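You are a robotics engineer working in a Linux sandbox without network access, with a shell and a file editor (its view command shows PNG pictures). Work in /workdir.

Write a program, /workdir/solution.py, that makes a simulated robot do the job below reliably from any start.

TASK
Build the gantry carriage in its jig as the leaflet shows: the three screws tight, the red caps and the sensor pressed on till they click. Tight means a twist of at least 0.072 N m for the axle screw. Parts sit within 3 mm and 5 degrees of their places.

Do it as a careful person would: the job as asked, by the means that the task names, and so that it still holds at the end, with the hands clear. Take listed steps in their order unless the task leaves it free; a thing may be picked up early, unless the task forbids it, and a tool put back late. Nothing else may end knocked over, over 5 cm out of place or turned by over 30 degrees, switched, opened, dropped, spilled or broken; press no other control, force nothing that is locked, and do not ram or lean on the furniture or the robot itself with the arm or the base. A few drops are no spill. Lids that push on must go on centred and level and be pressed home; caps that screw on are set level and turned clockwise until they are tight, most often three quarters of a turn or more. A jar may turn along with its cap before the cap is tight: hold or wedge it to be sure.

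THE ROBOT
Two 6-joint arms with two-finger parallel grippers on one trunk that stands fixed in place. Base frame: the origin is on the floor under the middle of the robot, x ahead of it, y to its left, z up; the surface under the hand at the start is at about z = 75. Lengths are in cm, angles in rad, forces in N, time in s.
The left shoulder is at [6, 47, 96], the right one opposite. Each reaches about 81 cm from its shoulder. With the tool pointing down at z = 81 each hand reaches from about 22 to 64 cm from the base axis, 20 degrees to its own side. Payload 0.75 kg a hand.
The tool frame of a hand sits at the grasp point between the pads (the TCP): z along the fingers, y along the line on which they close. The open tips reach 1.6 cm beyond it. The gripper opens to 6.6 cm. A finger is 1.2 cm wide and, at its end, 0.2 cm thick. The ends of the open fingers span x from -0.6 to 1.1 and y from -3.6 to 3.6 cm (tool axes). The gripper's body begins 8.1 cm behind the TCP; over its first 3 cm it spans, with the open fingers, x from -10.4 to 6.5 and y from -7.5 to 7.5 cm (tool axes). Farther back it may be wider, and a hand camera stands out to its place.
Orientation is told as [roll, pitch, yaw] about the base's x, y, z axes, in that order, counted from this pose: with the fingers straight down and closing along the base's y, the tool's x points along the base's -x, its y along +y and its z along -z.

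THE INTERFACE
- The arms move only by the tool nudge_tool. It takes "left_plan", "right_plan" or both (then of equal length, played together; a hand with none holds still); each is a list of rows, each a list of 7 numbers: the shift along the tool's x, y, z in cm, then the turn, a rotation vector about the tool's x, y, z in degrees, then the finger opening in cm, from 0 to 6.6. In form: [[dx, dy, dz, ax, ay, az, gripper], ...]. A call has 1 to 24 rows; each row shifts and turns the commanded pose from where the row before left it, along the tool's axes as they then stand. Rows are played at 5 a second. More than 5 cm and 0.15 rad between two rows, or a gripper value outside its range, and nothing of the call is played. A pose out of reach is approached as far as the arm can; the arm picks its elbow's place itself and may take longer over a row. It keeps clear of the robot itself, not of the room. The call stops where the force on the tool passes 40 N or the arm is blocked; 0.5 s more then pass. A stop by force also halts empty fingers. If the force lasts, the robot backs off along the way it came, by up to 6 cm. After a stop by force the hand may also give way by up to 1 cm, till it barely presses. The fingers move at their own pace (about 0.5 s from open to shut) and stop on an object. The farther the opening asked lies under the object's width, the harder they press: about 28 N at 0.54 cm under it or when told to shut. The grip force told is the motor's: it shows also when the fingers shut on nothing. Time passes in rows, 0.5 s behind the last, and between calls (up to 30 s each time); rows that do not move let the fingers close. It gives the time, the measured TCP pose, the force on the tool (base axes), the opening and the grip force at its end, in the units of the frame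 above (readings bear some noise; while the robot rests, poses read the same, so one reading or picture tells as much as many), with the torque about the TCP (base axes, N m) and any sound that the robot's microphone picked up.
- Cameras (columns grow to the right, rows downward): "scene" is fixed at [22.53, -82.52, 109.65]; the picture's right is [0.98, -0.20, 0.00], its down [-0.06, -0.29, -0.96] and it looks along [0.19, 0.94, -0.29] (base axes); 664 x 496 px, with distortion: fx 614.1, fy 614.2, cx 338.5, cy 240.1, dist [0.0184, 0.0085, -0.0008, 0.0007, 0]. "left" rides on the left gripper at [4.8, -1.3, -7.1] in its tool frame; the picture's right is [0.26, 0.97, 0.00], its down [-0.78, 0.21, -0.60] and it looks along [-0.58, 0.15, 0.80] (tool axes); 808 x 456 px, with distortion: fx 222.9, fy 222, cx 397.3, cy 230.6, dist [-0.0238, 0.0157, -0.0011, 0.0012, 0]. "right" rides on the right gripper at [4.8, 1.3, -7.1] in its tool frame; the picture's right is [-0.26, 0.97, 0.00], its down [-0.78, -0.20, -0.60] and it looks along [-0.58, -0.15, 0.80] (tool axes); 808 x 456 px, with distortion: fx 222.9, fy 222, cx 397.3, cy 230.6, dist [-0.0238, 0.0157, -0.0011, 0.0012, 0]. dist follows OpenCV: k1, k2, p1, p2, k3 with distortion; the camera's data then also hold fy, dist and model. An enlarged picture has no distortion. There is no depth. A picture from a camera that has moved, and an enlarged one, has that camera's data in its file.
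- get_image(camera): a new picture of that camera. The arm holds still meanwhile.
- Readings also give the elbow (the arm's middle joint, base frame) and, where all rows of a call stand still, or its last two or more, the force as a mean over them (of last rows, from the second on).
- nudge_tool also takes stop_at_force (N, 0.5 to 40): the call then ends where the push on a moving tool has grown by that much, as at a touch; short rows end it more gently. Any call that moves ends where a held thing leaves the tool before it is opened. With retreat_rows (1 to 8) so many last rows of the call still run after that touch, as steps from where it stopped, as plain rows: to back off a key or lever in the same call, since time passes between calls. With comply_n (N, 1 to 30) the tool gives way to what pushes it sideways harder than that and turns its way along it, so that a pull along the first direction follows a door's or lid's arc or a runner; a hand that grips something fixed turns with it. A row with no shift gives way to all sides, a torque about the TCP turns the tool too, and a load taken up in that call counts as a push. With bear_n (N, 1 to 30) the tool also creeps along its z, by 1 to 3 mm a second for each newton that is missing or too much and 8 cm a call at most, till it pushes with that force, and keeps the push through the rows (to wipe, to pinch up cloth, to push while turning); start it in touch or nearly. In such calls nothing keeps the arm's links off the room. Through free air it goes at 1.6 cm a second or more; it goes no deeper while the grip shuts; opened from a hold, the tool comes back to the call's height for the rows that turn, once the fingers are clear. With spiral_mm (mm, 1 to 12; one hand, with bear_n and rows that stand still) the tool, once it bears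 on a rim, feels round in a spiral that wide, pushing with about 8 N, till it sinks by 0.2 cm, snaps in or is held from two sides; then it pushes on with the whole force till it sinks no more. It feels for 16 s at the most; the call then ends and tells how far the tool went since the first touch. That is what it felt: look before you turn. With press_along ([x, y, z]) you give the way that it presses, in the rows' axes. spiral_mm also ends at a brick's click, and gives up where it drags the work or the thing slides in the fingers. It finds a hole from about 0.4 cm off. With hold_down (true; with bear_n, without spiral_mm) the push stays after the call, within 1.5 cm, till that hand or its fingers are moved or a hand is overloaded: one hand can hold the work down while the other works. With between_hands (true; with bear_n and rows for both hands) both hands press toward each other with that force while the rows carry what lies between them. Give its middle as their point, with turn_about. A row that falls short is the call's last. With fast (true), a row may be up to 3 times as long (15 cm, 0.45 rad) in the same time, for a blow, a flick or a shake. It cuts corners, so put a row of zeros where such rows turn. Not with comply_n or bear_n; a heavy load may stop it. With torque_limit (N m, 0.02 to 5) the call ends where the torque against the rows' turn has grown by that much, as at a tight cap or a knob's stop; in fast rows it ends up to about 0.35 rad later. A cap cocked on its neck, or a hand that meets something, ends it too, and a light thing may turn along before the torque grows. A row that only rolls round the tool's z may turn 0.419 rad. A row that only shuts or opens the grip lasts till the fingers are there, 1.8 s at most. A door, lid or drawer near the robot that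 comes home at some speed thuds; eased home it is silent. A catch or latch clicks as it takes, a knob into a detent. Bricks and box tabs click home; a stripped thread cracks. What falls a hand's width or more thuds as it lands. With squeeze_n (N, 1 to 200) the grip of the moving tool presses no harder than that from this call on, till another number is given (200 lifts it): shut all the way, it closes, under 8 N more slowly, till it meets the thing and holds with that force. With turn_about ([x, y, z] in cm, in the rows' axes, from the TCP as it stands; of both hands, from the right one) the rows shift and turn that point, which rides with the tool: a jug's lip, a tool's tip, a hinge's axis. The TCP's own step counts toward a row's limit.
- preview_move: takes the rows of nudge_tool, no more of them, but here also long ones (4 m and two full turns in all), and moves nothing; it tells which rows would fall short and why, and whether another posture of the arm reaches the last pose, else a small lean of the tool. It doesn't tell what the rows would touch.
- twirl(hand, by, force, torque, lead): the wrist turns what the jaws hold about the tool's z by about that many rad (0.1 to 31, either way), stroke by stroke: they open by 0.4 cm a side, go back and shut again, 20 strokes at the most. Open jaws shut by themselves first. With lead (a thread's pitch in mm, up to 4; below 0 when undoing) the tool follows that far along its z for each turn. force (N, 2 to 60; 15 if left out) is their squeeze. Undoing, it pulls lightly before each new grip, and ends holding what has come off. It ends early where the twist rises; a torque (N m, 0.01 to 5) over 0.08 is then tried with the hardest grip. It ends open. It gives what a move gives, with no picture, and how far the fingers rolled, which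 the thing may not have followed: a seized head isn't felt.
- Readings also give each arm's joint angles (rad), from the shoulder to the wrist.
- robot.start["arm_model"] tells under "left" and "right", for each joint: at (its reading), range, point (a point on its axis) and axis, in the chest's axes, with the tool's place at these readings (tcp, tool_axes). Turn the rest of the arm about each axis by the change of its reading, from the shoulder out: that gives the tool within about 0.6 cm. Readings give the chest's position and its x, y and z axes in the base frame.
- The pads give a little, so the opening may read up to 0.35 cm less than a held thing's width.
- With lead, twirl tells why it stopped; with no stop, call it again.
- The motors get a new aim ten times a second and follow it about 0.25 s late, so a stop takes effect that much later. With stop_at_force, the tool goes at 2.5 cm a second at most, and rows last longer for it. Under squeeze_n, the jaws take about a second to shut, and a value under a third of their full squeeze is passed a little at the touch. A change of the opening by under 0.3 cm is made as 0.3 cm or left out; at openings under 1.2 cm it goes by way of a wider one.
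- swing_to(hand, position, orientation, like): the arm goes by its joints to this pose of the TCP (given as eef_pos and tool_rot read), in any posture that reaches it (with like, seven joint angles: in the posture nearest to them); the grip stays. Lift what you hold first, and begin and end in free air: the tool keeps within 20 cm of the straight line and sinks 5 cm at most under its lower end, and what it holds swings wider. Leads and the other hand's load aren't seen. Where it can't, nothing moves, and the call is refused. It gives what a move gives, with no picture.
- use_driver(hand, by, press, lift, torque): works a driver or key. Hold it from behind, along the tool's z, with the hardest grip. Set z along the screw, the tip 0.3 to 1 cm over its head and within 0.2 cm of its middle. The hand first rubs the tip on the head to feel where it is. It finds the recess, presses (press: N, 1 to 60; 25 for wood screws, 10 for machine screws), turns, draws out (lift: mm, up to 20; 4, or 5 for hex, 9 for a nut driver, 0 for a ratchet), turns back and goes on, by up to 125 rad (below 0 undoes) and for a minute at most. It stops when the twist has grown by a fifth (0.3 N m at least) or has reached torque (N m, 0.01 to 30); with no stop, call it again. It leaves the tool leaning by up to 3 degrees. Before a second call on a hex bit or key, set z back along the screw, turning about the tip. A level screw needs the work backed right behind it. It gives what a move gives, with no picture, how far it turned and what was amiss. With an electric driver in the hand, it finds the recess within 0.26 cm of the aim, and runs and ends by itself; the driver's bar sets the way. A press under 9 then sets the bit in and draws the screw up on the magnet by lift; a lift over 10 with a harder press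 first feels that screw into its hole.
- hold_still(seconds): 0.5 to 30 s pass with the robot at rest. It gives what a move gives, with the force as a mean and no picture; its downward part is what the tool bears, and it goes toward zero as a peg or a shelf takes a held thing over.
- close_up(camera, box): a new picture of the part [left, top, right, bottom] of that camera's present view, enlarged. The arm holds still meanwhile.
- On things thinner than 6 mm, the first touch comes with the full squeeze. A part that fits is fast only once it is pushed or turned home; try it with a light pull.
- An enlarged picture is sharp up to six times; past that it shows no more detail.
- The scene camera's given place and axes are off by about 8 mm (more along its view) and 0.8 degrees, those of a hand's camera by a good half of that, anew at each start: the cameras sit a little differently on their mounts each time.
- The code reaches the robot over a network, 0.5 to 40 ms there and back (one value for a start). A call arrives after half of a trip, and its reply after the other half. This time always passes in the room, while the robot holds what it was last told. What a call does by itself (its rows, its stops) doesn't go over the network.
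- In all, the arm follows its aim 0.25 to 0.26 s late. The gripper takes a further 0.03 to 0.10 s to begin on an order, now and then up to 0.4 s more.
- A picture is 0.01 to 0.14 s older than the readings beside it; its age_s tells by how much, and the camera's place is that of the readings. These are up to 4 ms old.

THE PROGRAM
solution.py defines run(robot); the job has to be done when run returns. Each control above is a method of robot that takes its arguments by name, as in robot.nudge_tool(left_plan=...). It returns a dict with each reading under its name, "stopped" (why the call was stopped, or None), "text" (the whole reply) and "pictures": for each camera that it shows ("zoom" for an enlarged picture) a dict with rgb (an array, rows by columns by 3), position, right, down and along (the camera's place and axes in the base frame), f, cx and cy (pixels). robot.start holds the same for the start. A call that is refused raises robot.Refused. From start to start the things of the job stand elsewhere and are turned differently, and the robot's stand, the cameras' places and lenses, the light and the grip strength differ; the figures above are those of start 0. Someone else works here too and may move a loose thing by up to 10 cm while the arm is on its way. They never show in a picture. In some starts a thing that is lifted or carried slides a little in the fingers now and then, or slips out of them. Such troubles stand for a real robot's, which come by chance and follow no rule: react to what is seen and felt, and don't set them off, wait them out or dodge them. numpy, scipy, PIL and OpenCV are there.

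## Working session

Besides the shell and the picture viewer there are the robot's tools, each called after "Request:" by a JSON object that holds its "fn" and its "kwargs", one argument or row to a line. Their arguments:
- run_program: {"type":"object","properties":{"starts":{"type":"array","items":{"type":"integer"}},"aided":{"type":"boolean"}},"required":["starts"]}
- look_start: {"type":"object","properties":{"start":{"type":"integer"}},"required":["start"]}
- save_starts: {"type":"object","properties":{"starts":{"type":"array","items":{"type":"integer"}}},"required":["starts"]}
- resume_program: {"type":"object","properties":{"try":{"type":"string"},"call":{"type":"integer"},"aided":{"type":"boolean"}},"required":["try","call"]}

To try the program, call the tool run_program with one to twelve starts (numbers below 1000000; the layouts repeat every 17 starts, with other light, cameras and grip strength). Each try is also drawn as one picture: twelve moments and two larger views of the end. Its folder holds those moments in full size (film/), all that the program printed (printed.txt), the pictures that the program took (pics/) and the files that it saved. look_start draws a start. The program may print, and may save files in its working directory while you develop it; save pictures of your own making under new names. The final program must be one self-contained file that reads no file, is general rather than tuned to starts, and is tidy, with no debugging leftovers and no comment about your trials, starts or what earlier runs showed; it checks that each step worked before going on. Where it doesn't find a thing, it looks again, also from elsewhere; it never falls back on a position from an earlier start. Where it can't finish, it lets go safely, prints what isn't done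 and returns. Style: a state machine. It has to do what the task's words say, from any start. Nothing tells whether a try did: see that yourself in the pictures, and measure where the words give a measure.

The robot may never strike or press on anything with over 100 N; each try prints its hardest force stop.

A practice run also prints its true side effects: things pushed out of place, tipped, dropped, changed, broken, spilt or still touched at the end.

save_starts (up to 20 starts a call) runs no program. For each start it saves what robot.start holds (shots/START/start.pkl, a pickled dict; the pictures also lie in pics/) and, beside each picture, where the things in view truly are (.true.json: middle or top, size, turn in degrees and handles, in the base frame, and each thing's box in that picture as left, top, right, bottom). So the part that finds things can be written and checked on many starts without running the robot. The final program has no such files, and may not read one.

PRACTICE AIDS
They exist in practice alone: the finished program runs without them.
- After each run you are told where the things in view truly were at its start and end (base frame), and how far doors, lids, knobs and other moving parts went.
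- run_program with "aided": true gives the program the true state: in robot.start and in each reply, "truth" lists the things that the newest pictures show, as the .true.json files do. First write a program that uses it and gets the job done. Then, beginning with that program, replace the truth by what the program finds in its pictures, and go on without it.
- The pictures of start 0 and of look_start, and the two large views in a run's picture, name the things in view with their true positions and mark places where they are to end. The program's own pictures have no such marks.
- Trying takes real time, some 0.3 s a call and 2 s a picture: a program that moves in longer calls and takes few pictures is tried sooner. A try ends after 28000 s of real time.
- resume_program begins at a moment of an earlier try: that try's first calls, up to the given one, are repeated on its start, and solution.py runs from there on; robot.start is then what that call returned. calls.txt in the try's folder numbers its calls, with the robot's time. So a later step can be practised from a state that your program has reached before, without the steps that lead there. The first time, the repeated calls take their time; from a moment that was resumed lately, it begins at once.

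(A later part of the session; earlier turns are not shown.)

```bash
cd /workdir; grep -n "TAKE_DRIVER\|HOOK\|RETURN_DRIVER" runs/068_start241/log.txt; sed -n 95,175p runs/068_start241/log.txt | cut -c1-170; echo ...; sed -n 670,770p runs/068_start241/log.txt | cut -c1-190
```

```text
117:    move HOOK guide wheel 16.4 [61.2  -7.12 75.01] [56.61  3.97 75.01]
119:TAKE_DRIVER call 171 t 186.7 w 194 
129:HOOK call 181 t 204.8 w 208 
142:RETURN_DRIVER call 191 t 216.5 w 223 
673:TAKE_DRIVER call 605 t 740.8 w 894 
708:TAKE_DRIVER call 645 t 799.9 w 946 
807:RETURN_DRIVER call 725 t 873.6 w 1157 
      pic #61
      pic #62
    located 0.94 [-0.51 -0.22 -0.58]
      step [0.88 1.8  5.  ] [ 0.36 -0.26  0.15] None [-7.7 -8.6  4.3]
      step [ 0.55 -1.42  1.1 ] [ 0.03 -0.39 -0.28] None [ 0.6 -0.4 -5.3]
PICK call 152 t 165.3 w 171 
      step [ 0.32 -0.57  0.92] [-0.09  0.05 -0.17] None [ -7.9 -10.9   2.4]
      step [ 0.64 -0.86  1.5 ] [-0.25  0.03 -0.09] 5 [-3.6 -2.2  7. ]
      step [ 0.48 -1.22 -2.45] [-0.11  0.38 -0.16] 5 [-9.1 -8.8 12.7]
    felt 0.00 [ 0.48 -1.22 -0.04]
      step [-1.1  -0.83 -2.11] [0.17 0.58 0.21] 0 [-4.1 -4.6 -1.1]
      step [-0.8  -0.88 -1.03] [-0.04  0.05  0.21] 0 [ 7.5 10.5 -5. ]
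      step [-0.61  0.42 -0.5 ] [-0.32  0.37  0.16] 2.047405816514121 [5.5 8.1 0.6]
    gripped 1.46 [-2.18  0.84  1.56]
SET_DOWN call 161 t 172.8 w 177 
      way [[48.0, -5.0, 85.0], [35.0, -18.0, 85.0], [30.0, -23.0, 80.0]] 3.5
      step [-0.71  0.91 -0.5 ] [0.06 0.03 0.02] 0 [-3.2 -1.9  2.4]
      step [-0.87 -0.18  4.06] [-0.22  0.33  0.23] 5 [-1.9 -1.9  2.9]
      step [-0.57  0.12  1.29] [-0.21  0.33  0.24] 5 [-3.  -2.7  8.5]
      step [-0.63  0.11 -2.56] [-0.16  0.09  0.31] 5 [-4.2 -5.4 15.9]
NEXT_STEP call 171 t 186.7 w 190 
CLEAR call 171 t 186.7 w 190 
    move HOOK guide wheel 16.4 [61.2  -7.12 75.01] [56.61  3.97 75.01]
NEXT_STEP call 171 t 186.7 w 194 
TAKE_DRIVER call 171 t 186.7 w 194 
      way [[35.0, -18.0, 85.0], [49.0, -15.0, 92.0], [49.0, -15.0, 92.0]] 3.5
      pic #63
    driver 0.98 [-4.21 -3.32 -2.92] [-0.32  0.83 -0.58]
    gripped 4.16 [-0.99 -0.53  0.47]
LIFT_DRIVER call 177 t 200.5 w 203 
      pic #64
    driver 0.95 [ 1.99 -0.22  0.24] [-0.2  -1.01 -0.04]
STEP_DONE call 181 t 204.8 w 208 
NEXT_STEP call 181 t 204.8 w 208 
HOOK call 181 t 204.8 w 208 
      way [[49.0, -8.0, 100.0], [60.0, -7.0, 94.0], [60.0, -7.0, 94.0]] 3.5
      pic #65
    driver 0.95 [ 0.07 -0.04 -0.01] [-0.    0.    0.04]
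      pic #66
    confirmed 0.89 [-0.95 -2.25 -1.19]
      step [ 0.21 -0.12 -0.45] [-0.06 -0.58  0.33] None [-2.9 -2.5 -1. ]
      step [1.5  0.58 0.77] [ 0.1  -0.81  0.25] 0 [-6.2 -6.5  0.1]
    hooked [ 0.13 -1.88 -0.67] [ -8.3 -12.3   0.9]
      pic #67
    confirmed 0.85 [-0.03 -0.35 -0.71]
STEP_DONE call 191 t 216.5 w 223 
NEXT_STEP call 191 t 216.5 w 223 
RETURN_DRIVER call 191 t 216.5 w 223 
      way [[51.0, -1.0, 97.0], [49.0, -15.0, 99.0], [49.0, -15.0, 99.0]] 3.5
      pic #68
    driver 0.95 [0.11 0.01 0.01] [-0.01 -0.07 -0.02]
      step [-0.61  0.29 -0.93] [-0.07  0.27  0.09] None [-1.6 -1.4 -0.9]
      step [-0.13 -0.78  0.77] [-0.02 -0.01 -0.12] 0 [-1.7 -2.6  0.1]
      step [0.66 0.58 1.57] [ 0.17 -0.31  0.07] 0 [-1.8 -1.8  0.5]
      wobble [0.09 0.07 0.09] [-0.03  0.11  0.33] [-2.6 -2.3  0.5]
      pic #69
    driver 1.00 [-4.1  -3.02 -3.03] [-0.55  0.42 -0.21]
STEP_DONE call 205 t 231.7 w 240 
NEXT_STEP call 205 t 231.7 w 240 
CLEAR call 205 t 231.7 w 240 
STEP_DONE call 205 t 231.7 w 243 
NEXT_STEP call 205 t 231.7 w 243 
PLAN call 205 t 231.7 w 243 lower round spacer on the rear left post
    move left round spacer FIT  1.6 [36.32 34.73 75.01] [47.97 10.19 76.41] tilts [15, 15]
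APPROACH call 205 t 231.7 w 243 
      way [[48.0, -15.0, 92.0], [29.0, -45.0, 103.0], [29.0, -45.0, 103.0]] 3.5
      way [[29.0, 45.0, 103.0], [37.0, 34.0, 80.0], [37.0, 34.0, 80.0]] 3.5
      pic #70
      pic #71
    located 0.95 [-0.09  0.02  1.59]
      step [ 1.02 -0.65  0.23] [-0.27  0.13 -0.08] None [-2.7  0.1  2.5]
PICK call 213 t 246.8 w 253 
      step [-1.05  0.12 -0.61] [-0.08  0.55 -0.18] None [-1.8  1.6  1.7]
      step [-0.13  0.05 -0.17] [-0.03  0.23  0.4 ] 0 [-1.8  0.6  2.5]
    gripped 1.43 [ 0.28 -0.06  0.82]
      pic #72
    held 0.91 [-0.1  -0.02 -0.13] [-0.07 -0.16 -0.18]
FIT call 219 t 251.2 w 258 
      way [[42.0, 30.0, 83.0], [47.0, 10.0, 83.0], [47.0, 10.0, 83.0]] 3.5
      pic #73
    held 0.89 [ 0.   -0.   -0.02] [ 0.09  0.09 -0.06]
...
    head 0.92 [-0.03 -0.06 -0.04]
STEP_DONE call 605 t 740.8 w 894 
NEXT_STEP call 605 t 740.8 w 894 
TAKE_DRIVER call 605 t 740.8 w 894 
      way [[40.0, 5.0, 84.0], [29.0, 45.0, 103.0], [29.0, 45.0, 103.0]] 3.5
      way [[29.0, -45.0, 103.0], [44.0, -20.0, 94.0], [49.0, -15.0, 92.0]] 3.5
      pic #174
    driver 0.99 [-3.65 -3.08 -3.04] [-0.58  0.19 -0.1 ]
      step [-1.77  0.03  1.77] [-0.07 -0.36 -0.2 ] None [ 3.3  3.9 -2.5]
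      step [-0.59 -0.3   0.68] [-0.02 -0.04  0.03] None [ 1.8  1.4 -1.1]
    gripped 4.16 [-0.38 -0.01  1.23]
LIFT_DRIVER call 615 t 759.5 w 906 
      !! 616 stopped in row 8 (right hand): the force on the tool passed its limit  []
taking the electric driver: the right arm was stopped: stopped in row 8 (right hand): the force on the tool passed its limit at 40 N (the readings are from after the stop); the commanded pos
RECOVER call 617 t 762.3 w 909 
RECOVER_DRIVER call 617 t 762.3 w 909 
    drawn 0.9326549048199411 [  7.6   8.7 -13.9]
    drawn 0.003195672086590662 [  5.1   4.1 -18.7]
    drawn -0.016979115306057224 [ 10.5   7.1 -20.3]
    drawn -0.027326593373913965 [  7.1   6.  -19.9]
taking the electric driver: the bit sticks in the screw
RECOVER call 625 t 773.0 w 919 
RECOVER_DRIVER call 625 t 773.0 w 919 
    drawn 0.007838108625577433 [  9.9   6.7 -20.7]
    drawn 0.005706532574748735 [ 10.1   6.  -20.8]
    drawn 0.00796303151842892 [ 11.1   7.2 -19.7]
    drawn -0.026361018693691562 [ 12.    6.6 -21.5]
taking the electric driver: the bit sticks in the screw
RECOVER call 633 t 784.0 w 931 
RECOVER_DRIVER call 633 t 784.0 w 931 
    drawn -0.008401246584085698 [ 13.2   7.1 -21.5]
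    drawn 0.005041548583307076 [ 13.4   7.8 -20.9]
    drawn -0.013585732482667368 [ 15.2   8.8 -21.5]
      !! 641 stopped in row 11 (right hand): the held thing left the tool; the comm []
taking the electric driver: the right arm was stopped: stopped in row 11 (right hand): the held thing left the tool; the commanded pose is now the measured one
RECOVER call 642 t 796.4 w 943 
RECOVER_DRIVER call 642 t 796.4 w 943 
NEXT_STEP call 645 t 799.9 w 946 
TAKE_DRIVER call 645 t 799.9 w 946 
      way [[47.0, -19.0, 96.0], [49.0, -14.0, 93.0], [49.0, -14.0, 93.0]] 3.5
      pic #175
    driver 0.86 [-2.88 -2.54 -2.84] [ 1.23  0.92 23.57]
      step [-0.33 -0.11  0.72] [-0.04 -0.02 -0.16] None [ 1.7  1.5 -2.1]
    gripped 4.16 [-0.33 -0.09  0.63]
LIFT_DRIVER call 651 t 808.1 w 952 
      pic #176
    driver 0.81 [-0.39  0.19  0.08] [-0.08  0.05 -0.28]
STEP_DONE call 655 t 812.4 w 958 
NEXT_STEP call 655 t 812.4 w 958 
AIM_DRIVER call 655 t 812.4 w 958 tightening the rear left screw
      way [[44.0, -14.0, 100.0], [47.0, 10.0, 99.0], [47.0, 10.0, 99.0]] 3.5
      pic #177
    driver 0.81 [0.27 0.19 0.15] [ 0.04 -0.06 -0.35]
    support 0.60 [ 0.09 -1.52  2.26] [-0.02  0.09 -0.28]
      step [-0.7   2.03  2.61] [ 0.18 -0.24  0.45] None [ 4.4 10.1 -3.7]
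      step [-1.34  1.48 -0.09] [-0.22  0.39  0.7 ] None [-2.4 -5.2 -3. ]
      pic #178
    tip [-1.17 -0.91 -0.04]
    head 0.89 [-0.05 -0.08 -0.11]
DRIVE call 662 t 820.3 w 968 
      step [0.67 1.21 2.81] [ 0.65 -0.3   0.33] None [ -5.4 -10.7   0.2]
      step [-0.81  0.81  0.11] [0.34 0.36 0.41] None [-2.  -3.9 -4.2]
      step [0.22 0.18 0.54] [0.11 0.16 0.58] None [-2.1 -4.6 -4.5]
      step [ 1.39 -1.35 -1.64] [ 0.05  0.05 -0.1 ] 0 [ 3.3  9.7 -3.2]
      step [ 0.97 -2.15 -1.67] [-0.47  0.12 -0.19] 0 [ 2.5  8.  -3.5]
      step [ 0.32 -2.11 -1.5 ] [-0.11  0.25 -0.53] 4 [ 2.1  6.5 -0.5]
      step [0.67 0.05 0.38] [ 0.26 -0.18 -0.38] 6 [ 0.  -0.7  2.1]
      step [-0.17 -0.58 -1.37] [ 0.02  0.25 -0.24] 8 [-2.2 -4.1  9.1]
      step [-0.43 -0.62 -0.78] [ 0.31  0.2  -0.59] 10 [-0.2 -2.5  7.2]
      step [-0.38 -0.88 -0.76] [-0.09 -0.13 -0.37] 12 [-1.9 -1.9 10.1]
      step [-0.25 -0.65 -0.69] [-0.31 -0.25 -0.19] 14 [ 2.8  7.1 11.5]
      step [-0.42 -0.74 -0.33] [-0.27  0.02 -0.51] 14 [ 2.3  6.3 10.5]
      step [ 0.02 -0.44 -0.24] [-0.24 -0.42 -0.3 ] 14 [-0.8 -3.9 10.2]
      step [ 0.01 -0.4  -0.35] [ 0.07  0.08 -0.51] 14 [ 2.   5.5 11.4]
      !! 677  ['heard: click']
      step [ 0.13 -1.01 -1.28] [-0.   -0.06 -0.74] 14 [-2.3 -5.3 12.6]
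    ends at -0.84 True
    drawn 2.534634834097531 [-1.1  1.2 -8.1]
STEP_DONE call 680 t 835.5 w 1021 
NEXT_STEP call 680 t 835.5 w 1021 
AIM_DRIVER call 680 t 835.5 w 1021 tightening the rear right screw
      way [[47.0, 10.0, 99.0], [47.0, 2.0, 99.0], [47.0, 2.0, 99.0]] 3.5
      pic #179
    driver 0.85 [ 1.05 -0.41  0.4 ] [-0.24 -0.45 -0.18]
    support 0.70 [-0.42 -1.96  1.26] [-0.09  0.29 -1.04]
      step [ 0.03 -0.09 -0.78] [-0.26  0.14 -0.06] None [ 2.6  7.5 -2.7]
      pic #180
    tip [-0.63 -0.32 -0.07]
    head 0.99 [-0.04 -0.01 -0.07]
DRIVE call 686 t 840.5 w 1031 
      step [-0.02 -0.96 -0.11] [-0.49  0.07  0.03] None [-2.  -5.4 -0.1]
      step [-0.15 -0.62 -0.21] [-0.17  0.04 -0.2 ] None [ 1.5  1.7 -4.2]
      step [-0.49 -0.9  -1.34] [-0.4   0.2  -0.01] 0 [-0.8 -2.9  0.1]
      step [-1.11 -1.07 -2.97] [-0.39  0.42 -0.17] 0 [ 2.3  5.1 -3.6]
      step [-0.32 -0.66  0.86] [-0.01  0.07 -0.41] 4 [-0.6 -4.  -0.3]
      step [ 0.16 -0.43 -0.14] [-0.11 -0.31 -0.36] 6 [-3.  -4.1  3.4]
      step [ 0.19 -0.63 -1.32] [-0.3  -0.18 -0.41] 8 [1.2 1.8 5.6]
      step [-0.68 -0.61 -1.21] [-0.08  0.44 -0.39] 10 [-5.2 -9.3 11.8]
      step [-0.49 -0.61 -0.27] [ 0.14  0.27 -0.45] 12 [-0.8  2.2  9.8]
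      step [-0.66 -1.09 -0.35] [-0.18  0.02 -0.46] 14 [-1.3 -3.5 11.1]
      step [-0.61 -0.63 -0.76] [-0.32 -0.21 -0.29] 14 [-2.3 -7.2 11. ]
```

```bash
cd /workdir; cat dev/src/40_hand.py; grep -n "DRIVER\|STAND" dev/src/2*.py
```

```text
# ------------------------------------------------------------------------------------------ hands

class Friction:
    """Learns where each joint comes to rest beside its aim: a drift, a sag and a dead band that grows with load."""
    SCATTER = 1e-3 * np.array([2.5, 3, 4.5, 3, 4, 4])

    def __init__(self):
        self.state = 1e-3 * np.array([np.zeros(6), [0, 2.4, 2.5, 5, 6, 0], [4.5, 1, 3.5, 2, 3, 5],
                                      [0, 1.7, 1.7, 0, 0, 0]]).T
        self.variance = np.tile(1e-6 * np.diag([6, 0.4, 3, 0.15]), (6, 1, 1))

    @staticmethod
    def causes(load, direction):
        return np.c_[np.ones(6), load, -direction, -direction * abs(load)]

    def offset(self, load, direction):
        return (self.state * self.causes(load, direction)).sum(1)

    def learn(self, load, direction, miss, travel):
        self.variance[:, 0, 0] += 2e-7 + 1e-5 * min(travel, 1)
        for j, causes in enumerate(self.causes(load, direction)):
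            if direction[j]:
                gain = self.variance[j] @ causes / (causes @ self.variance[j] @ causes + self.SCATTER[j] ** 2)
                self.state[j] += gain * np.clip(miss[j], -0.008, 0.008)
                self.variance[j] -= np.outer(gain, causes @ self.variance[j])


class Hand:
    """One arm with its gripper and camera. Its poses are true ones: the readings, corrected by a calibration."""
    OPEN = 6.6
    COMPLIANCE = 1 / np.array([80, 205, 270, 60, 70, 30])  # rad per N m
    # Joint offsets, sag of the joints per N m of load, and the twist of the camera on its mount.
    CALIBRATION_SPREAD = np.r_[np.full(6, deg(2.0)), [1e-5, 2e-3, 2e-3, 4e-3, 4e-3, 1e-5], spread(0.5, 0.4)]

    def __init__(self, robot, name):
        self.robot, self.name = robot, name
        self.side = 1 if name == 'left' else -1
        self.arm = Linkage(self.side)
        self.calibration = np.zeros(18)
        self.friction = Friction()
        self.lens = robot.start['pictures'][name]
        self.nominal_mount = from_twist(np.r_[Rotation.from_matrix(
            [[0.2557 * self.side, -0.7755, -0.5772], [0.9667, 0.2051 * self.side, 0.1527 * self.side],
             [0.0, -0.5971, 0.8022]]).as_rotvec(), 4.8, -1.28 * self.side, -7.15])
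        self.grip, self.aim, self.heard_click, self.payload = self.OPEN, None, False, 0.0
        self.read(robot.start)

    def read(self, reply):
        pose = shift(reply[self.name + '_eef_pos'])
        pose[:3, :3] = Rotation.from_euler('xyz', reply[self.name + '_tool_rot']).as_matrix()
        self.joints = self.arm.solve(pose @ pointing(0))
        self.opening = reply[self.name + '_width']
        self.force = np.array(reply.get(self.name + '_mean force', reply[self.name + '_contact_force']))
        self.heard_click |= any(sound in reply['text'] for sound in ('snap', 'click'))
        self.reply = reply

    def correction(self, joints, calibration=None):
        calibration = self.calibration if calibration is None else calibration
        return calibration[:6] + calibration[6:12] * self.arm.load(joints)

    def true_pose(self, joints):
        return self.arm.pose(joints + self.correction(joints))

    def mount(self, calibration=None):
        return self.nominal_mount @ from_twist((self.calibration if calibration is None else calibration)[12:])

    @property
    def posture(self):
        return self.joints + self.correction(self.joints)

    @property
    def pose(self):
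        return self.arm.pose(self.posture)

    def anchor(self, rise=0.0):
        """Gives the arm an absolute aim at its present place, so that later rows start from a known pose."""
        aim = self.arm.raised(self.resting_aim(), rise)
        pose = self.arm.pose(aim)
        angles = Rotation.from_matrix((pose @ pointing(0))[:3, :3]).as_euler('xyz')
        self.read(self.robot.swing_to(hand=self.name, position=origin(pose).tolist(), orientation=angles.tolist(),
                                      like=np.insert(aim, 2, 0).tolist()))
        self.aim = aim

    def play(self, aims, stride=4.0):
        """Sends the arm through these joint aims."""
        passed = [self.aim]
        for aim in aims:
            turns, shifts = norm(self.arm.steps(np.linspace(passed[-1], aim, 21)).reshape(-1, 2, 3), axis=2).T
            count = 1 + int(20 * max(turns.max() / 0.14, shifts.max() / stride))
            passed += list(np.linspace(passed[-1], aim, count + 1)[1:])
        rows = [[*step[3:].tolist(), *np.degrees(step[:3]).tolist(), float(self.grip)]
                for step in self.arm.steps(np.array(passed))]
        for first in range(0, len(rows), 24):
            self.read(self.robot.nudge_tool(**{self.name + '_plan': rows[first:first + 24]}))
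            if self.reply['stopped'] or 'out of reach' in self.reply['text']:
                reason, self.aim = self.reply['stopped'] or 'it fell short', self.joints
                self.anchor(0.5)
                raise Trouble(f'the {self.name} arm was stopped: {reason}')
        self.aim = passed[-1]

    def torques(self, joints, force):
        """What the joints need for a force at the fingertips."""
        return force @ self.arm.jacobian(joints, apply(self.arm.pose(joints), TIP))[3:] / 100

    def lead(self, joints, direction, force=0.0):
        """How far the joints must be aimed beyond their place to get there in this direction and exert a force."""
        return (self.COMPLIANCE * self.torques(joints, force + self.payload * UP)
                - self.friction.offset(self.arm.load(joints), direction))

    def follow(self, postures, push=None, stride=3.5):
        """Goes through true postures, leading each joint by its friction. In touch, give the downward push."""
        aims, first, last, direction = [], self.joints, self.joints, np.zeros(6)
        for posture in postures:
            joints = posture - self.correction(posture - self.correction(posture))
            moves = abs(joints - last) > 2e-4
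            direction = np.where(moves, np.sign(joints - last), direction)
            lead = self.lead(joints, direction, -(push or 0) * UP)
            if not aims and abs(joints - last).max() > 0.03:
                aims.append(last + lead)
            aims.append(joints + lead)
            last = np.where(moves, joints, last)
        self.play(aims, stride)
        if push is None:
            self.friction.learn(self.arm.load(joints), direction, self.joints - joints, norm(joints - first))

    def miss(self, goal, point):
        """The turn and the shift, in base axes, that take a point of the tool to where the goal pose has it."""
        pose = self.pose
        return np.r_[to_twist(goal @ invert(pose))[:3], apply(goal, point) - apply(pose, point)]

    def posture_near(self, goal, point):
        """A posture close to a nearby goal that leaves the sticky big joints alone where the wrist can do."""
        posture, tolerance = self.posture, spread(1.0, (0.04, 0.04, 0.1))
        slopes = self.arm.jacobian(posture, apply(self.pose, point)) / tolerance[:, None]
        wanted = self.miss(goal, point) / tolerance
        options = []
        for big in itertools.product((False, True), repeat=3):
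            used = np.array(big + (True,) * 3)
            change = np.zeros(6)
            change[used] = np.linalg.lstsq(slopes[:, used], wanted, rcond=None)[0]
            options.append((((slopes @ change - wanted) ** 2).sum() + np.dot(big, (0.3, 0.6, 0.4)), posture + change))
        return min(options, key=lambda option: option[0])[1]

    def step_towards(self, goal, point=TIP, push=None):
        self.follow([self.posture_near(goal, point)], push)
        print('      step', 10 * self.miss(goal, point)[3:], np.degrees(self.miss(goal, point)[:3]), push, self.force)  # DEV

    def wobble_towards(self, goal, point, radius, rows=12):
        """Goes to a nearby goal with the wrist circling, so that a part finds its way. Tells how far short it stays."""
        postures = np.linspace(self.posture, self.posture_near(goal, point), rows + 1)[1:]
        phases = np.arange(rows - 1) * 2 * np.pi / 5
        postures[:-1, 3:5] += np.c_[np.cos(phases) / np.sin(self.joints[4]), np.sin(phases)] * radius / self.arm.HAND
        self.follow(postures, push=0)
        print('      wobble', 10 * self.miss(goal, point)[3:], np.degrees(self.miss(goal, point)[:3]), self.force)  # DEV
        return -self.miss(goal, point)[5]

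    def settle(self, goal, point=TIP, across=0.04, height=0.1, tries=6, push=None):
        """Brings a point of the tool to where the goal pose has it, within these tolerances if it can."""
        beyond = np.zeros(3)
        for _ in range(tries):
            miss = self.miss(goal, point)
            astray = abs(miss) >= spread(1.2, (across, across, height))
            if not astray.any():
                return
            self.step_towards(shift(beyond) @ goal, point, push)
            if push is not None:  # friction is not learnt in touch, so aim further while the tool keeps falling short
                left = self.miss(goal, point)[3:]
                beyond = np.clip(beyond + 0.7 * left, -0.3, 0.3) * (astray[3:] & (left * miss[3:] > 0))

    def rise(self, height):
        self.follow([self.arm.raised(self.posture, part) for part in np.linspace(0, height, 5)[1:]], push=0)

    def sink(self, goal, point, beyond):
        """Lowers the tool gently towards a goal until it is held up or so far beyond. Tells how far short it stays."""
        height, last = -self.miss(goal, point)[5], np.inf
        while -beyond < height < last - 0.06:
            self.step_towards(lifted(goal, height - 0.25), point, push=5)
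            height, last = -self.miss(goal, point)[5], height
        return height

    def resting_aim(self):
        """The middle of each joint's dead band, where it does not creep."""
        return self.joints + self.lead(self.joints, np.zeros(6))

    def rest(self):
        self.play([self.resting_aim()])

    def bear(self, force, rows=1):
        """Pushes with the fingertips from where they are, building the force up over so many rows."""
        torque = self.torques(self.joints, force)
        direction = np.where(abs(torque) > 0.013 * norm(force) + 0.08, np.sign(torque), 0)
        self.play(np.linspace(self.aim, self.joints + self.lead(self.joints, direction, force), rows + 1)[1:])

    def push_home(self, pushes):
        """Pushes down harder and harder until a click is heard."""
        with suppress(Trouble):
            for push in pushes:
                if not self.heard_click:
                    self.bear(-push * UP, rows=3)
                    print('    push', push, self.force, self.heard_click)  # DEV
        self.anchor()

    def set_fingers(self, opening):
        self.grip = opening
        self.play([self.aim])

    def look(self):
        return Picture(self, self.robot.get_image(camera=self.name)['pictures'][self.name])

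    def zoom(self, points):
        """An enlarged picture that holds these points."""
        wide = Picture(self, self.lens)
        pixels = np.clip(wide.pixels(np.reshape(points, (-1, 3))), 0, wide.size)
        half = wide.size * np.clip((np.ptp(pixels, axis=0) / wide.size).max() / 2, 1 / 12, 1 / 2)
        middle = np.clip((pixels.min(0) + pixels.max(0)) / 2, half, wide.size - half)
        box = np.r_[middle - half, middle + half].round().astype(int).tolist()
        return Picture(self, self.robot.close_up(camera=self.name, box=box)['pictures']['zoom'])


dev/src/20_shapes.py:156:DRIVER_SHAPE = Shape([(lathe([(0.07, 0), (0.29, 0.72), (0.29, 2.35)]), 'any'),
dev/src/20_shapes.py:163:STAND_TOP, STAND_PLACE, DRIVER_PLACE = 7.0, shift([12.0, -25.0, 0]), shift([0.1, 4.3, 0.9])
dev/src/20_shapes.py:164:STAND_BLOCK = Shape([(slab(6.9, 19, 0, STAND_TOP), None)])
dev/src/20_shapes.py:165:STAND_SHAPE = Shape([(solid, None) for solid in (
dev/src/20_shapes.py:166:    STAND_BLOCK.points, slab(3.7, 3.9, 12, 22.4, centre=(-0.3, 4.25)), slab(6.6, 0.9, 12, 13, centre=(-0.3, 4.25)),
dev/src/20_shapes.py:169:JIG_FITTINGS = ((STAND_SHAPE, STAND_PLACE), (BAR_SHAPE, shift([3.0, -20.5, 0])))
dev/src/25_kinds.py:83:DRIVER_GRIP, DRIVER_WEIGHT = 16.3, 3.0
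dev/src/25_kinds.py:84:DRIVER = Kind('electric driver', DRIVER_SHAPE, 'orange', 1,
dev/src/25_kinds.py:85:              [Grasp(shift([0.6, 0, DRIVER_GRIP]) @ pointing(0, np.pi / 2) @ turn(2, np.pi) @ shift(-TIP), 4.2, 0.0)])
```

```bash
cd /workdir; sed -n '608,655p' runs/068_start241/calls.txt | cut -c1-260; sed -n 150,172p dev/src/20_shapes.py; cat dev/m.py; ls runs/068_start241 runs/068_start241/film
```

```text
608 752.5 s nudge_tool
609 754.0 s nudge_tool
610 754.8 s nudge_tool
611 754.8 s get_image
612 756.6 s nudge_tool
613 757.3 s nudge_tool
614 758.0 s nudge_tool
615 759.5 s nudge_tool
616 761.5 s nudge_tool
617 762.3 s swing_to
618 763.0 s nudge_tool
619 765.0 s nudge_tool
620 765.7 s nudge_tool
621 767.6 s nudge_tool
622 768.4 s nudge_tool
623 770.3 s nudge_tool
624 771.0 s nudge_tool
625 773.0 s nudge_tool
626 773.7 s nudge_tool
627 775.7 s nudge_tool
628 776.5 s nudge_tool
629 778.4 s nudge_tool
630 779.4 s nudge_tool
631 781.3 s nudge_tool
632 782.0 s nudge_tool
633 784.0 s nudge_tool
634 784.7 s nudge_tool
635 786.7 s nudge_tool
636 787.6 s nudge_tool
637 789.6 s nudge_tool
638 790.3 s nudge_tool
639 792.2 s nudge_tool
640 793.0 s nudge_tool
641 795.6 s nudge_tool
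642 796.4 s swing_to
643 797.6 s nudge_tool
644 799.2 s nudge_tool
645 799.9 s nudge_tool
646 802.8 s nudge_tool
647 803.5 s nudge_tool
648 803.5 s get_image
649 805.9 s nudge_tool
650 806.6 s nudge_tool
651 808.1 s nudge_tool
652 810.2 s nudge_tool
653 811.0 s nudge_tool
654 811.0 s get_image
655 812.4 s nudge_tool
CAP_SHAPE = Shape([(lathe([(0.67, 0), (0.7, 0.03), (0.7, 0.98), (0.58, 1.1)]), 'red')])
SENSOR_SHAPE = Shape([(slab(1.56, 2.76, 0, 0.98, 0, 0.05), 'dark')]
                     + [(slab(1.56, 0.87, 0.93, 2.16, 0, 0.05, (0, y)), 'dark') for y in (0.945, -0.945)],
                     [(circle(0.14, 2.17, (0, y), 12), 'red') for y in (0.945, -0.945)], plain=True, blur=0.06)

# The electric driver's frame lies at its tip. The red end of its bar points along -x.
DRIVER_SHAPE = Shape([(lathe([(0.07, 0), (0.29, 0.72), (0.29, 2.35)]), 'any'),
                      (lathe([(0.33, 2.31), (0.33, 8.62)]), 'any'),
                      (lathe([(0.79, 8.55), (1.43, 9.28), (1.43, 11.17)]), 'dark'),
                      (slab(3.06, 0.78, 9.68, 10.6, 0, 0.04, (-1.53, 0)), 'red'),
                      (rounded_bar(4.17, 11.07, 21.85, 0.6), 'warm')])

# The stand with its two drivers and the screw bar are fitted beside the jig.
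STAND_TOP, STAND_PLACE, DRIVER_PLACE = 7.0, shift([12.0, -25.0, 0]), shift([0.1, 4.3, 0.9])
STAND_BLOCK = Shape([(slab(6.9, 19, 0, STAND_TOP), None)])
STAND_SHAPE = Shape([(solid, None) for solid in (
    STAND_BLOCK.points, slab(3.7, 3.9, 12, 22.4, centre=(-0.3, 4.25)), slab(6.6, 0.9, 12, 13, centre=(-0.3, 4.25)),
    lathe([(1.3, 10), (1.3, 12)], (-0.1, 4.2), 12), lathe([(1.4, 10), (1.4, 19.3)], (0, -4), 12))])
BAR_SHAPE = Shape([(slab(3.2, 12.5, 0, 1.7), None), (slab(2, 15.6, 0, 0.3), None)])
JIG_FITTINGS = ((STAND_SHAPE, STAND_PLACE), (BAR_SHAPE, shift([3.0, -20.5, 0])))

TIP = np.array([0.38, 0.0, 1.65])  # middle between the ends of the fingers, in the tool frame
TIP_HALF_WIDTH = 0.49
# m.py "run:idx,idx run:idx" cols width gamma
from off import *
ims=[]
for spec in sys.argv[1].split():
    run,idx=spec.split(':'); R=Run(run if 'start' in run else run.replace('_','_start'))
    ims+=[R.show(i%len(R.L),float(sys.argv[4]) if len(sys.argv)>4 else 1) for i in eval('np.r_[%s]'%idx.replace('-',':'))]
mont(ims,cols=int(sys.argv[2]),w=int(sys.argv[3]))
runs/068_start241:
calls.txt
data.pkl
film
film.png
fr.pkl
img
log.txt
marks.pkl
pics
printed.txt
solution.py
wall.pkl

runs/068_start241/film:
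00_0s.png
01_35s.png
02_81s.png
03_119s.png
04_170s.png
05_277s.png
06_385s.png
07_591s.png
08_695s.png
09_812s.png
10_1001s.png
11_1126s.png
```

```bash
cd /workdir/dev; python3 m.py "068_241:63,69,174,175" 2 800
```

```text
(no output)
```

View /workdir/v/a.png

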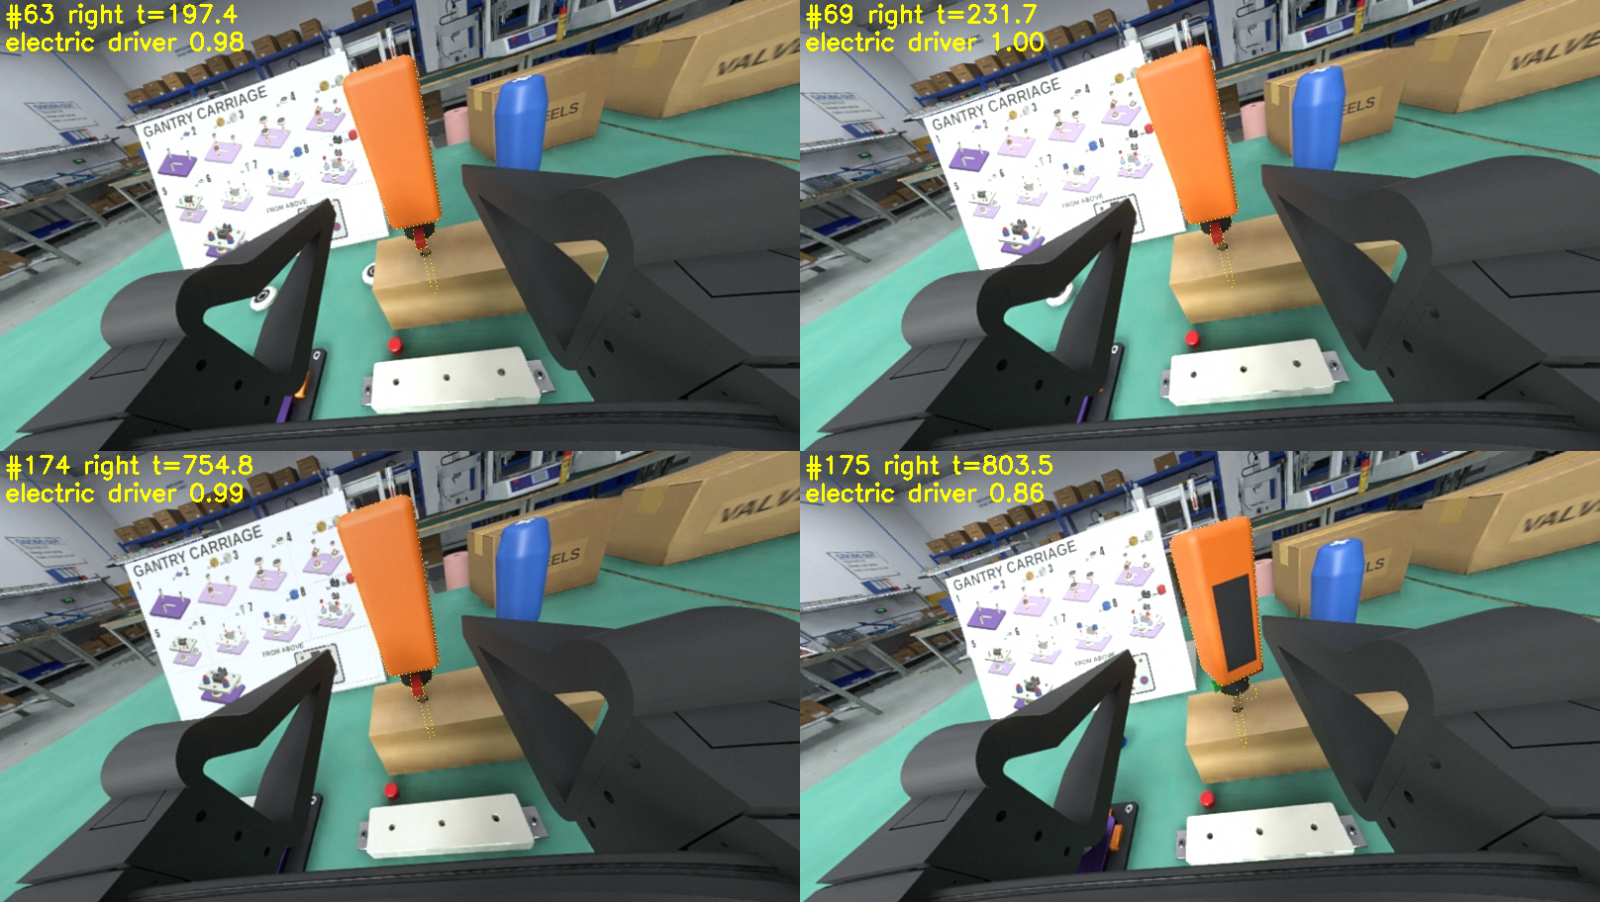

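```bash
cd /workdir; grep -l "taking the electric driver:" runs/*/log.txt; grep -h "passed its limit" runs/06[1-8]*/log.txt | grep -v '!!' | cut -c1-120; sed -n 1,60p dev/off.py; sed -n 1,200p dev/dbg.py
```

```text
runs/061_start174/log.txt
runs/063_start180/log.txt
runs/068_start241/log.txt
laying the parts ready: the right arm was stopped: stopped in row 3 (right hand): the force on the tool passed its limit
laying the parts ready: the right arm was stopped: stopped in row 3 (right hand): the force on the tool passed its limit
laying the parts ready: the right arm was stopped: stopped in row 2 (right hand): the force on the tool passed its limit
laying the parts ready: the right arm was stopped: stopped in row 3 (right hand): the force on the tool passed its limit
upper round spacer on the rear right post: the right arm was stopped: stopped in row 12 (right hand): the force on the t
taking the electric driver: the right arm was stopped: stopped in row 8 (right hand): the force on the tool passed its l
# offline helpers: replay saved pictures
import sys,pickle,json,glob,time; sys.path.insert(0,'/workdir/dev')
from sol import *
np.set_printoptions(precision=2,suppress=True,linewidth=220)
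KN={k.name:k for k in (*KINDS,DRIVER)}
class Run:
    def __init__(s,run):
        s.run=run; s.D=pickle.load(open(f'/workdir/runs/{run}/data.pkl','rb')); s.start=s.D['start']; s.no=int(run.split('start')[1])
        s.H={n:Hand(s,n) for n in('left','right')}; s.L=s.D['pics']
    def pic(s,i,last=False):
        p=s.L[i]; h=s.H[p['hand']]; h.joints=p['joints']; h.opening=p['opening']
        h.calibration=[q for q in s.L if q['hand']==p['hand']][-1]['cal'] if last else p['cal']
        d=dict(p['data']); d['rgb']=cv2.imread(f'/workdir/runs/{s.run}/img/{i}.jpg') if d['rgb'] is None else cv2.imdecode(d['rgb'],1); return Picture(h,d)
    def show(s,i,gamma=1,best=True):
        p=s.pic(i); im=(255*(p.data['rgb']/255.)**gamma).astype('u1'); F={}
        for n,pose,sc in s.L[i]['fits']:
            if n not in F or sc>F[n][1] or not best: F[n]=(pose,sc)
        for k,(n,(pose,sc)) in enumerate(F.items()):
            draw(p,JIG if n=='jig' else fingers(p.opening) if n=='fingers' else KN[n].close_shape,pose,im)
            cv2.putText(im,f'{n} {sc:.2f}',(5,50+25*k),0,.8,(255,255,0),2)
        cv2.putText(im,f'#{i} {p.hand.name} t={s.L[i]["time"]}',(5,22),0,.8,(255,255,0),2)
        return im
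def truth(start):
    T={}
    for f in glob.glob(f'/workdir/shots/{start%17}/pics/*.true.json'):
        for t in json.load(open(f))['things']: T[tuple(t['centre'])]=t
    return list(T.values())
def mont(ims,f='/workdir/v/a.png',cols=3,w=None):
    ims=[np.clip(i,0,255).astype('u1') for i in ims]
    if w: ims=[cv2.resize(i,(w,int(w*ims[0].shape[0]/ims[0].shape[1])),interpolation=cv2.INTER_AREA) for i in ims]
    ims+=[ims[0]*0]*(-len(ims)%cols)
    cv2.imwrite(f,np.vstack([np.hstack(ims[k:k+cols]) for k in range(0,len(ims),cols)])[:,:,::-1])
def draw(p,shape,pose,im=None,col=(255,255,0),screens=()):
    im=p.data['rgb'].copy() if im is None else im
    for u in p.edge_points(shape,pose,screens)[1]: cv2.circle(im,(int(round(u[0])),int(round(u[1]))),1 if p.focal[0]>500 else 0,col,-1)
    return im
if __name__=='__main__':
    # off.py RUN indices cols width gamma
    R=Run(sys.argv[1]); I=eval('np.r_[%s]'%sys.argv[2]); a=sys.argv[3:]+[3,600,1][len(sys.argv)-3:]
    mont([R.show(i%len(R.L),float(a[2])) for i in I],cols=int(a[0]),w=int(a[1]))
# development helpers (not part of the final program)
import os,sys,pickle,time,io,copy,traceback,zlib,builtins; sys.path.insert(0,'/workdir/dev')
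import sol
from sol import *
np.set_printoptions(precision=2,suppress=True,linewidth=220)
LOG=[]; TEXT=[]; LIVE=[]; T0=time.time()
def log(*a):
    f=io.StringIO(); builtins.print(*a,file=f); TEXT.append(f.getvalue()); LIVE and LIVE[0].write(f.getvalue())
sol.print=log
_init=Picture.__init__
def init(self,hand,data):
    _init(self,hand,data)
    if data is not hand.lens:
        d=dict(data); os.makedirs('img',exist_ok=True); cv2.imwrite('img/%d.jpg'%len(LOG),d['rgb'],[cv2.IMWRITE_JPEG_QUALITY,98,cv2.IMWRITE_JPEG_SAMPLING_FACTOR,cv2.IMWRITE_JPEG_SAMPLING_FACTOR_444]); d['rgb']=None
        self.index=len(LOG); LOG.append(dict(hand=hand.name,joints=hand.joints,opening=hand.opening,data=d,cal=hand.calibration,fits=[],time=hand.reply['time_s']))
        log('      pic #%d'%self.index)
Picture.__init__=init
NAMES={id(s):k.name for k in (*KINDS,DRIVER) for s in (k.shape,k.close_shape)}; NAMES[id(JIG)]='jig'
def note(self,name,m):
    if hasattr(self,'index'): LOG[self.index]['fits'].append((name,m.pose,m.score))
    return m
_match=Picture.match; _ms=ScrewFinder.best_match
Picture.match=lambda self,shape,*a,**k: note(self,NAMES.get(id(shape),'fingers'),_match(self,shape,*a,**k))
ScrewFinder.best_match=lambda self,*a,**k: note(self.picture,'axle screw',_ms(self,*a,**k))
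FR=[]; WALL=[]; TRUTH=[]; LIMIT=[900]
_learn=Friction.learn; _follow=Hand.follow
def follow(self,postures,push=None,stride=3.5):
    before=self.joints; aim0=self.aim; _follow(self,postures,push,stride)
    FR.append(dict(hand=self.name,before=before,aim0=aim0,after=self.joints,aim=self.aim,push=push,want=postures[-1]-self.correction(self.joints),prev=postures[-2]-self.correction(self.joints) if len(postures)>1 else before,load=self.arm.load(self.joints),time=self.reply['time_s'],force=self.force))
Hand.follow=follow
SC=[0]
def SCENE(A,name,pose,half=42):
    if not SC[0]: return
    s=A.robot.start['pictures'].get('scene') or SC[1]; p=origin(pose)-np.array(s['position']); x=p@s['right']/(p@s['along'])*s['f']+s['cx']; y=p@s['down']/(p@s['along'])*s['f']+s['cy']
    r=A.robot.close_up(camera='scene',box=[int(max(x-half*1.33,0)),int(max(y-half,0)),int(min(x+half*1.33,663)),int(min(y+half,495))])['pictures']['zoom']
    n='sc%02d%s'%(SC[0],name); SC[0]+=1; cv2.imwrite(n+'.png',r['rgb'][:,:,::-1]); pickle.dump({k:v for k,v in r.items() if k!='rgb'},open(n+'.pkl','wb')); log('      scene',n)
sol.SCENE=SCENE
class Proxy:
    def __init__(s,robot,calls=0): s.robot=robot; s.calls=calls; s.start=robot.start; s.Refused=robot.Refused; s.time=0
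    def __getattr__(s,name):
        def f(**k):
            if time.time()-T0>LIMIT[0]: raise RuntimeError('watchdog')
            s.calls+=1; t0=time.time(); r=getattr(s.robot,name)(**k); WALL.append((s.calls,name,r.get('time_s',s.time)-s.time,time.time()-t0)); s.time=r.get('time_s',s.time)
            if r.get('truth') and r.get('pictures'): t=r['truth']; TRUTH.append((len(LOG),s.calls,t['things'] if isinstance(t,dict) else t))
            odd=[l for l in r['text'].splitlines() if not l.startswith(('time_s','left_','right_','chest ','left joints','right joints','stops so far','stopped in'))] if name in('nudge_tool','swing_to','hold_still') else []
            if odd or r['stopped']: log('      !!',s.calls,(r['stopped'] or '')[:70],odd)
            return r
        return f
class P(pickle.Pickler):
    def persistent_id(s,o):
        if isinstance(o,Proxy): return 'robot'
        if isinstance(o,Kind): return 'K'+o.name
        if isinstance(o,Shape) and o in dict(JIG_FITTINGS): return 'F%d'%list(dict(JIG_FITTINGS)).index(o)
        if isinstance(o,State): return 'S'+o.name
class U(pickle.Unpickler):
    def persistent_load(s,i): return s.proxy if i=='robot' else JIG_FITTINGS[int(i[1])][0] if i[0]=='F' else State.__members__.get(i[1:],State.HOOK) if i[0]=='S' else next(k for k in (*KINDS,DRIVER) if k.name==i[1:])
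def dump(A):
    for h in A.hands: h.reply={k:v for k,v in h.reply.items() if k!='pictures'}; h.lens['rgb']=np.zeros_like(h.lens['rgb'])
    c=A.bench.carving; cells=c.cells; c.cells=None
    f=io.BytesIO(); P(f).dump(A); c.cells=cells; return zlib.compress(f.getvalue(),1)
def load(run,call,proxy=None):
    u=U(io.BytesIO(zlib.decompress(pickle.load(open(f'/workdir/runs/{run}/marks.pkl','rb'))[call]))); u.proxy=proxy; A=u.load()
    A.bench.carving.cells=Carving(A.bench.level).cells
    S={x.name:x for x in leaflet()}; A.steps=list(S.values())[list(S).index(A.steps[0].name):] if A.steps else []; A.step=A.step and S[A.step.name]
    class R0: start=pickle.load(open(f'/workdir/runs/{run}/data.pkl','rb'))['start']
    F=Assembly(R0)
    if 'hand' not in vars(A) and A.move: A.hand,A.part=A.move.hand,A.move.part
    for h in A.hands:
        if h.friction.state.shape!=Friction().state.shape: h.friction=Friction()
    for new,old in ((F,A),*zip(F.hands,A.hands)):
        for k,v in vars(new).items():
            if not hasattr(old,k): setattr(old,k,v)
    return A
def drive(robot,resume=None,until=lambda A:False,extra=None,pre=None):
    LIVE.append(open('log.txt','w',buffering=1))
    R=Proxy(robot,resume[-1] if resume else 0); marks={}; A=load(*resume[:2],R) if resume else Assembly(R)
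    if resume and len(resume)>2:
        for h in A.hands: h.read(robot.start); h.aim=h.resting_aim()
    if resume:
        for h in A.hands: h.reply['time_s']=0
    SC.append(pickle.load(open(f'/workdir/runs/{resume[0]}/data.pkl','rb'))['start']['pictures']['scene'] if resume else None); robot.start.setdefault('pictures',{})
    if pre: pre(A)
    try:
        while A.state is not State.DONE and not until(A):
            if A.bench: marks[R.calls]=dump(A)
            log(A.state.name,'call',R.calls,'t',R.time,'w',round(time.time()-T0),A.step.name if A.step and A.state.name in('PLAN','TAKE_STANCE','AIM_DRIVER') else '')
            A.advance()
        if extra: marks[R.calls]=dump(A); log('EXTRA call',R.calls); extra(A)
    except Trouble as e: log('TROUBLE',e)
    except Exception: log(traceback.format_exc()[-900:])
    finally:
        pickle.dump(marks,open('marks.pkl','wb')); pickle.dump(FR,open('fr.pkl','wb')); pickle.dump(WALL,open('wall.pkl','wb'))
        start=dict(robot.start)
        if resume: start=pickle.load(open(f'/workdir/runs/{resume[0]}/data.pkl','rb'))['start']
        pickle.dump(dict(pics=LOG,start=start,truth=TRUTH,**(dict(parts=[(p.kind.name,p.pose) for p in A.bench.parts],jig=A.bench.jig,heights=A.bench.carving.heights(A.bench.things())) if A.bench else dict(jig=None))),open('data.pkl','wb'))
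        print('left',len(A.steps),A.state.name,'calls',R.calls,'cpu',round(time.process_time()),'wall',round(time.time()-T0),'recov',sum(t.startswith('RECOVER') for t in TEXT),'|',TEXT[-1].strip()[-150:])
```

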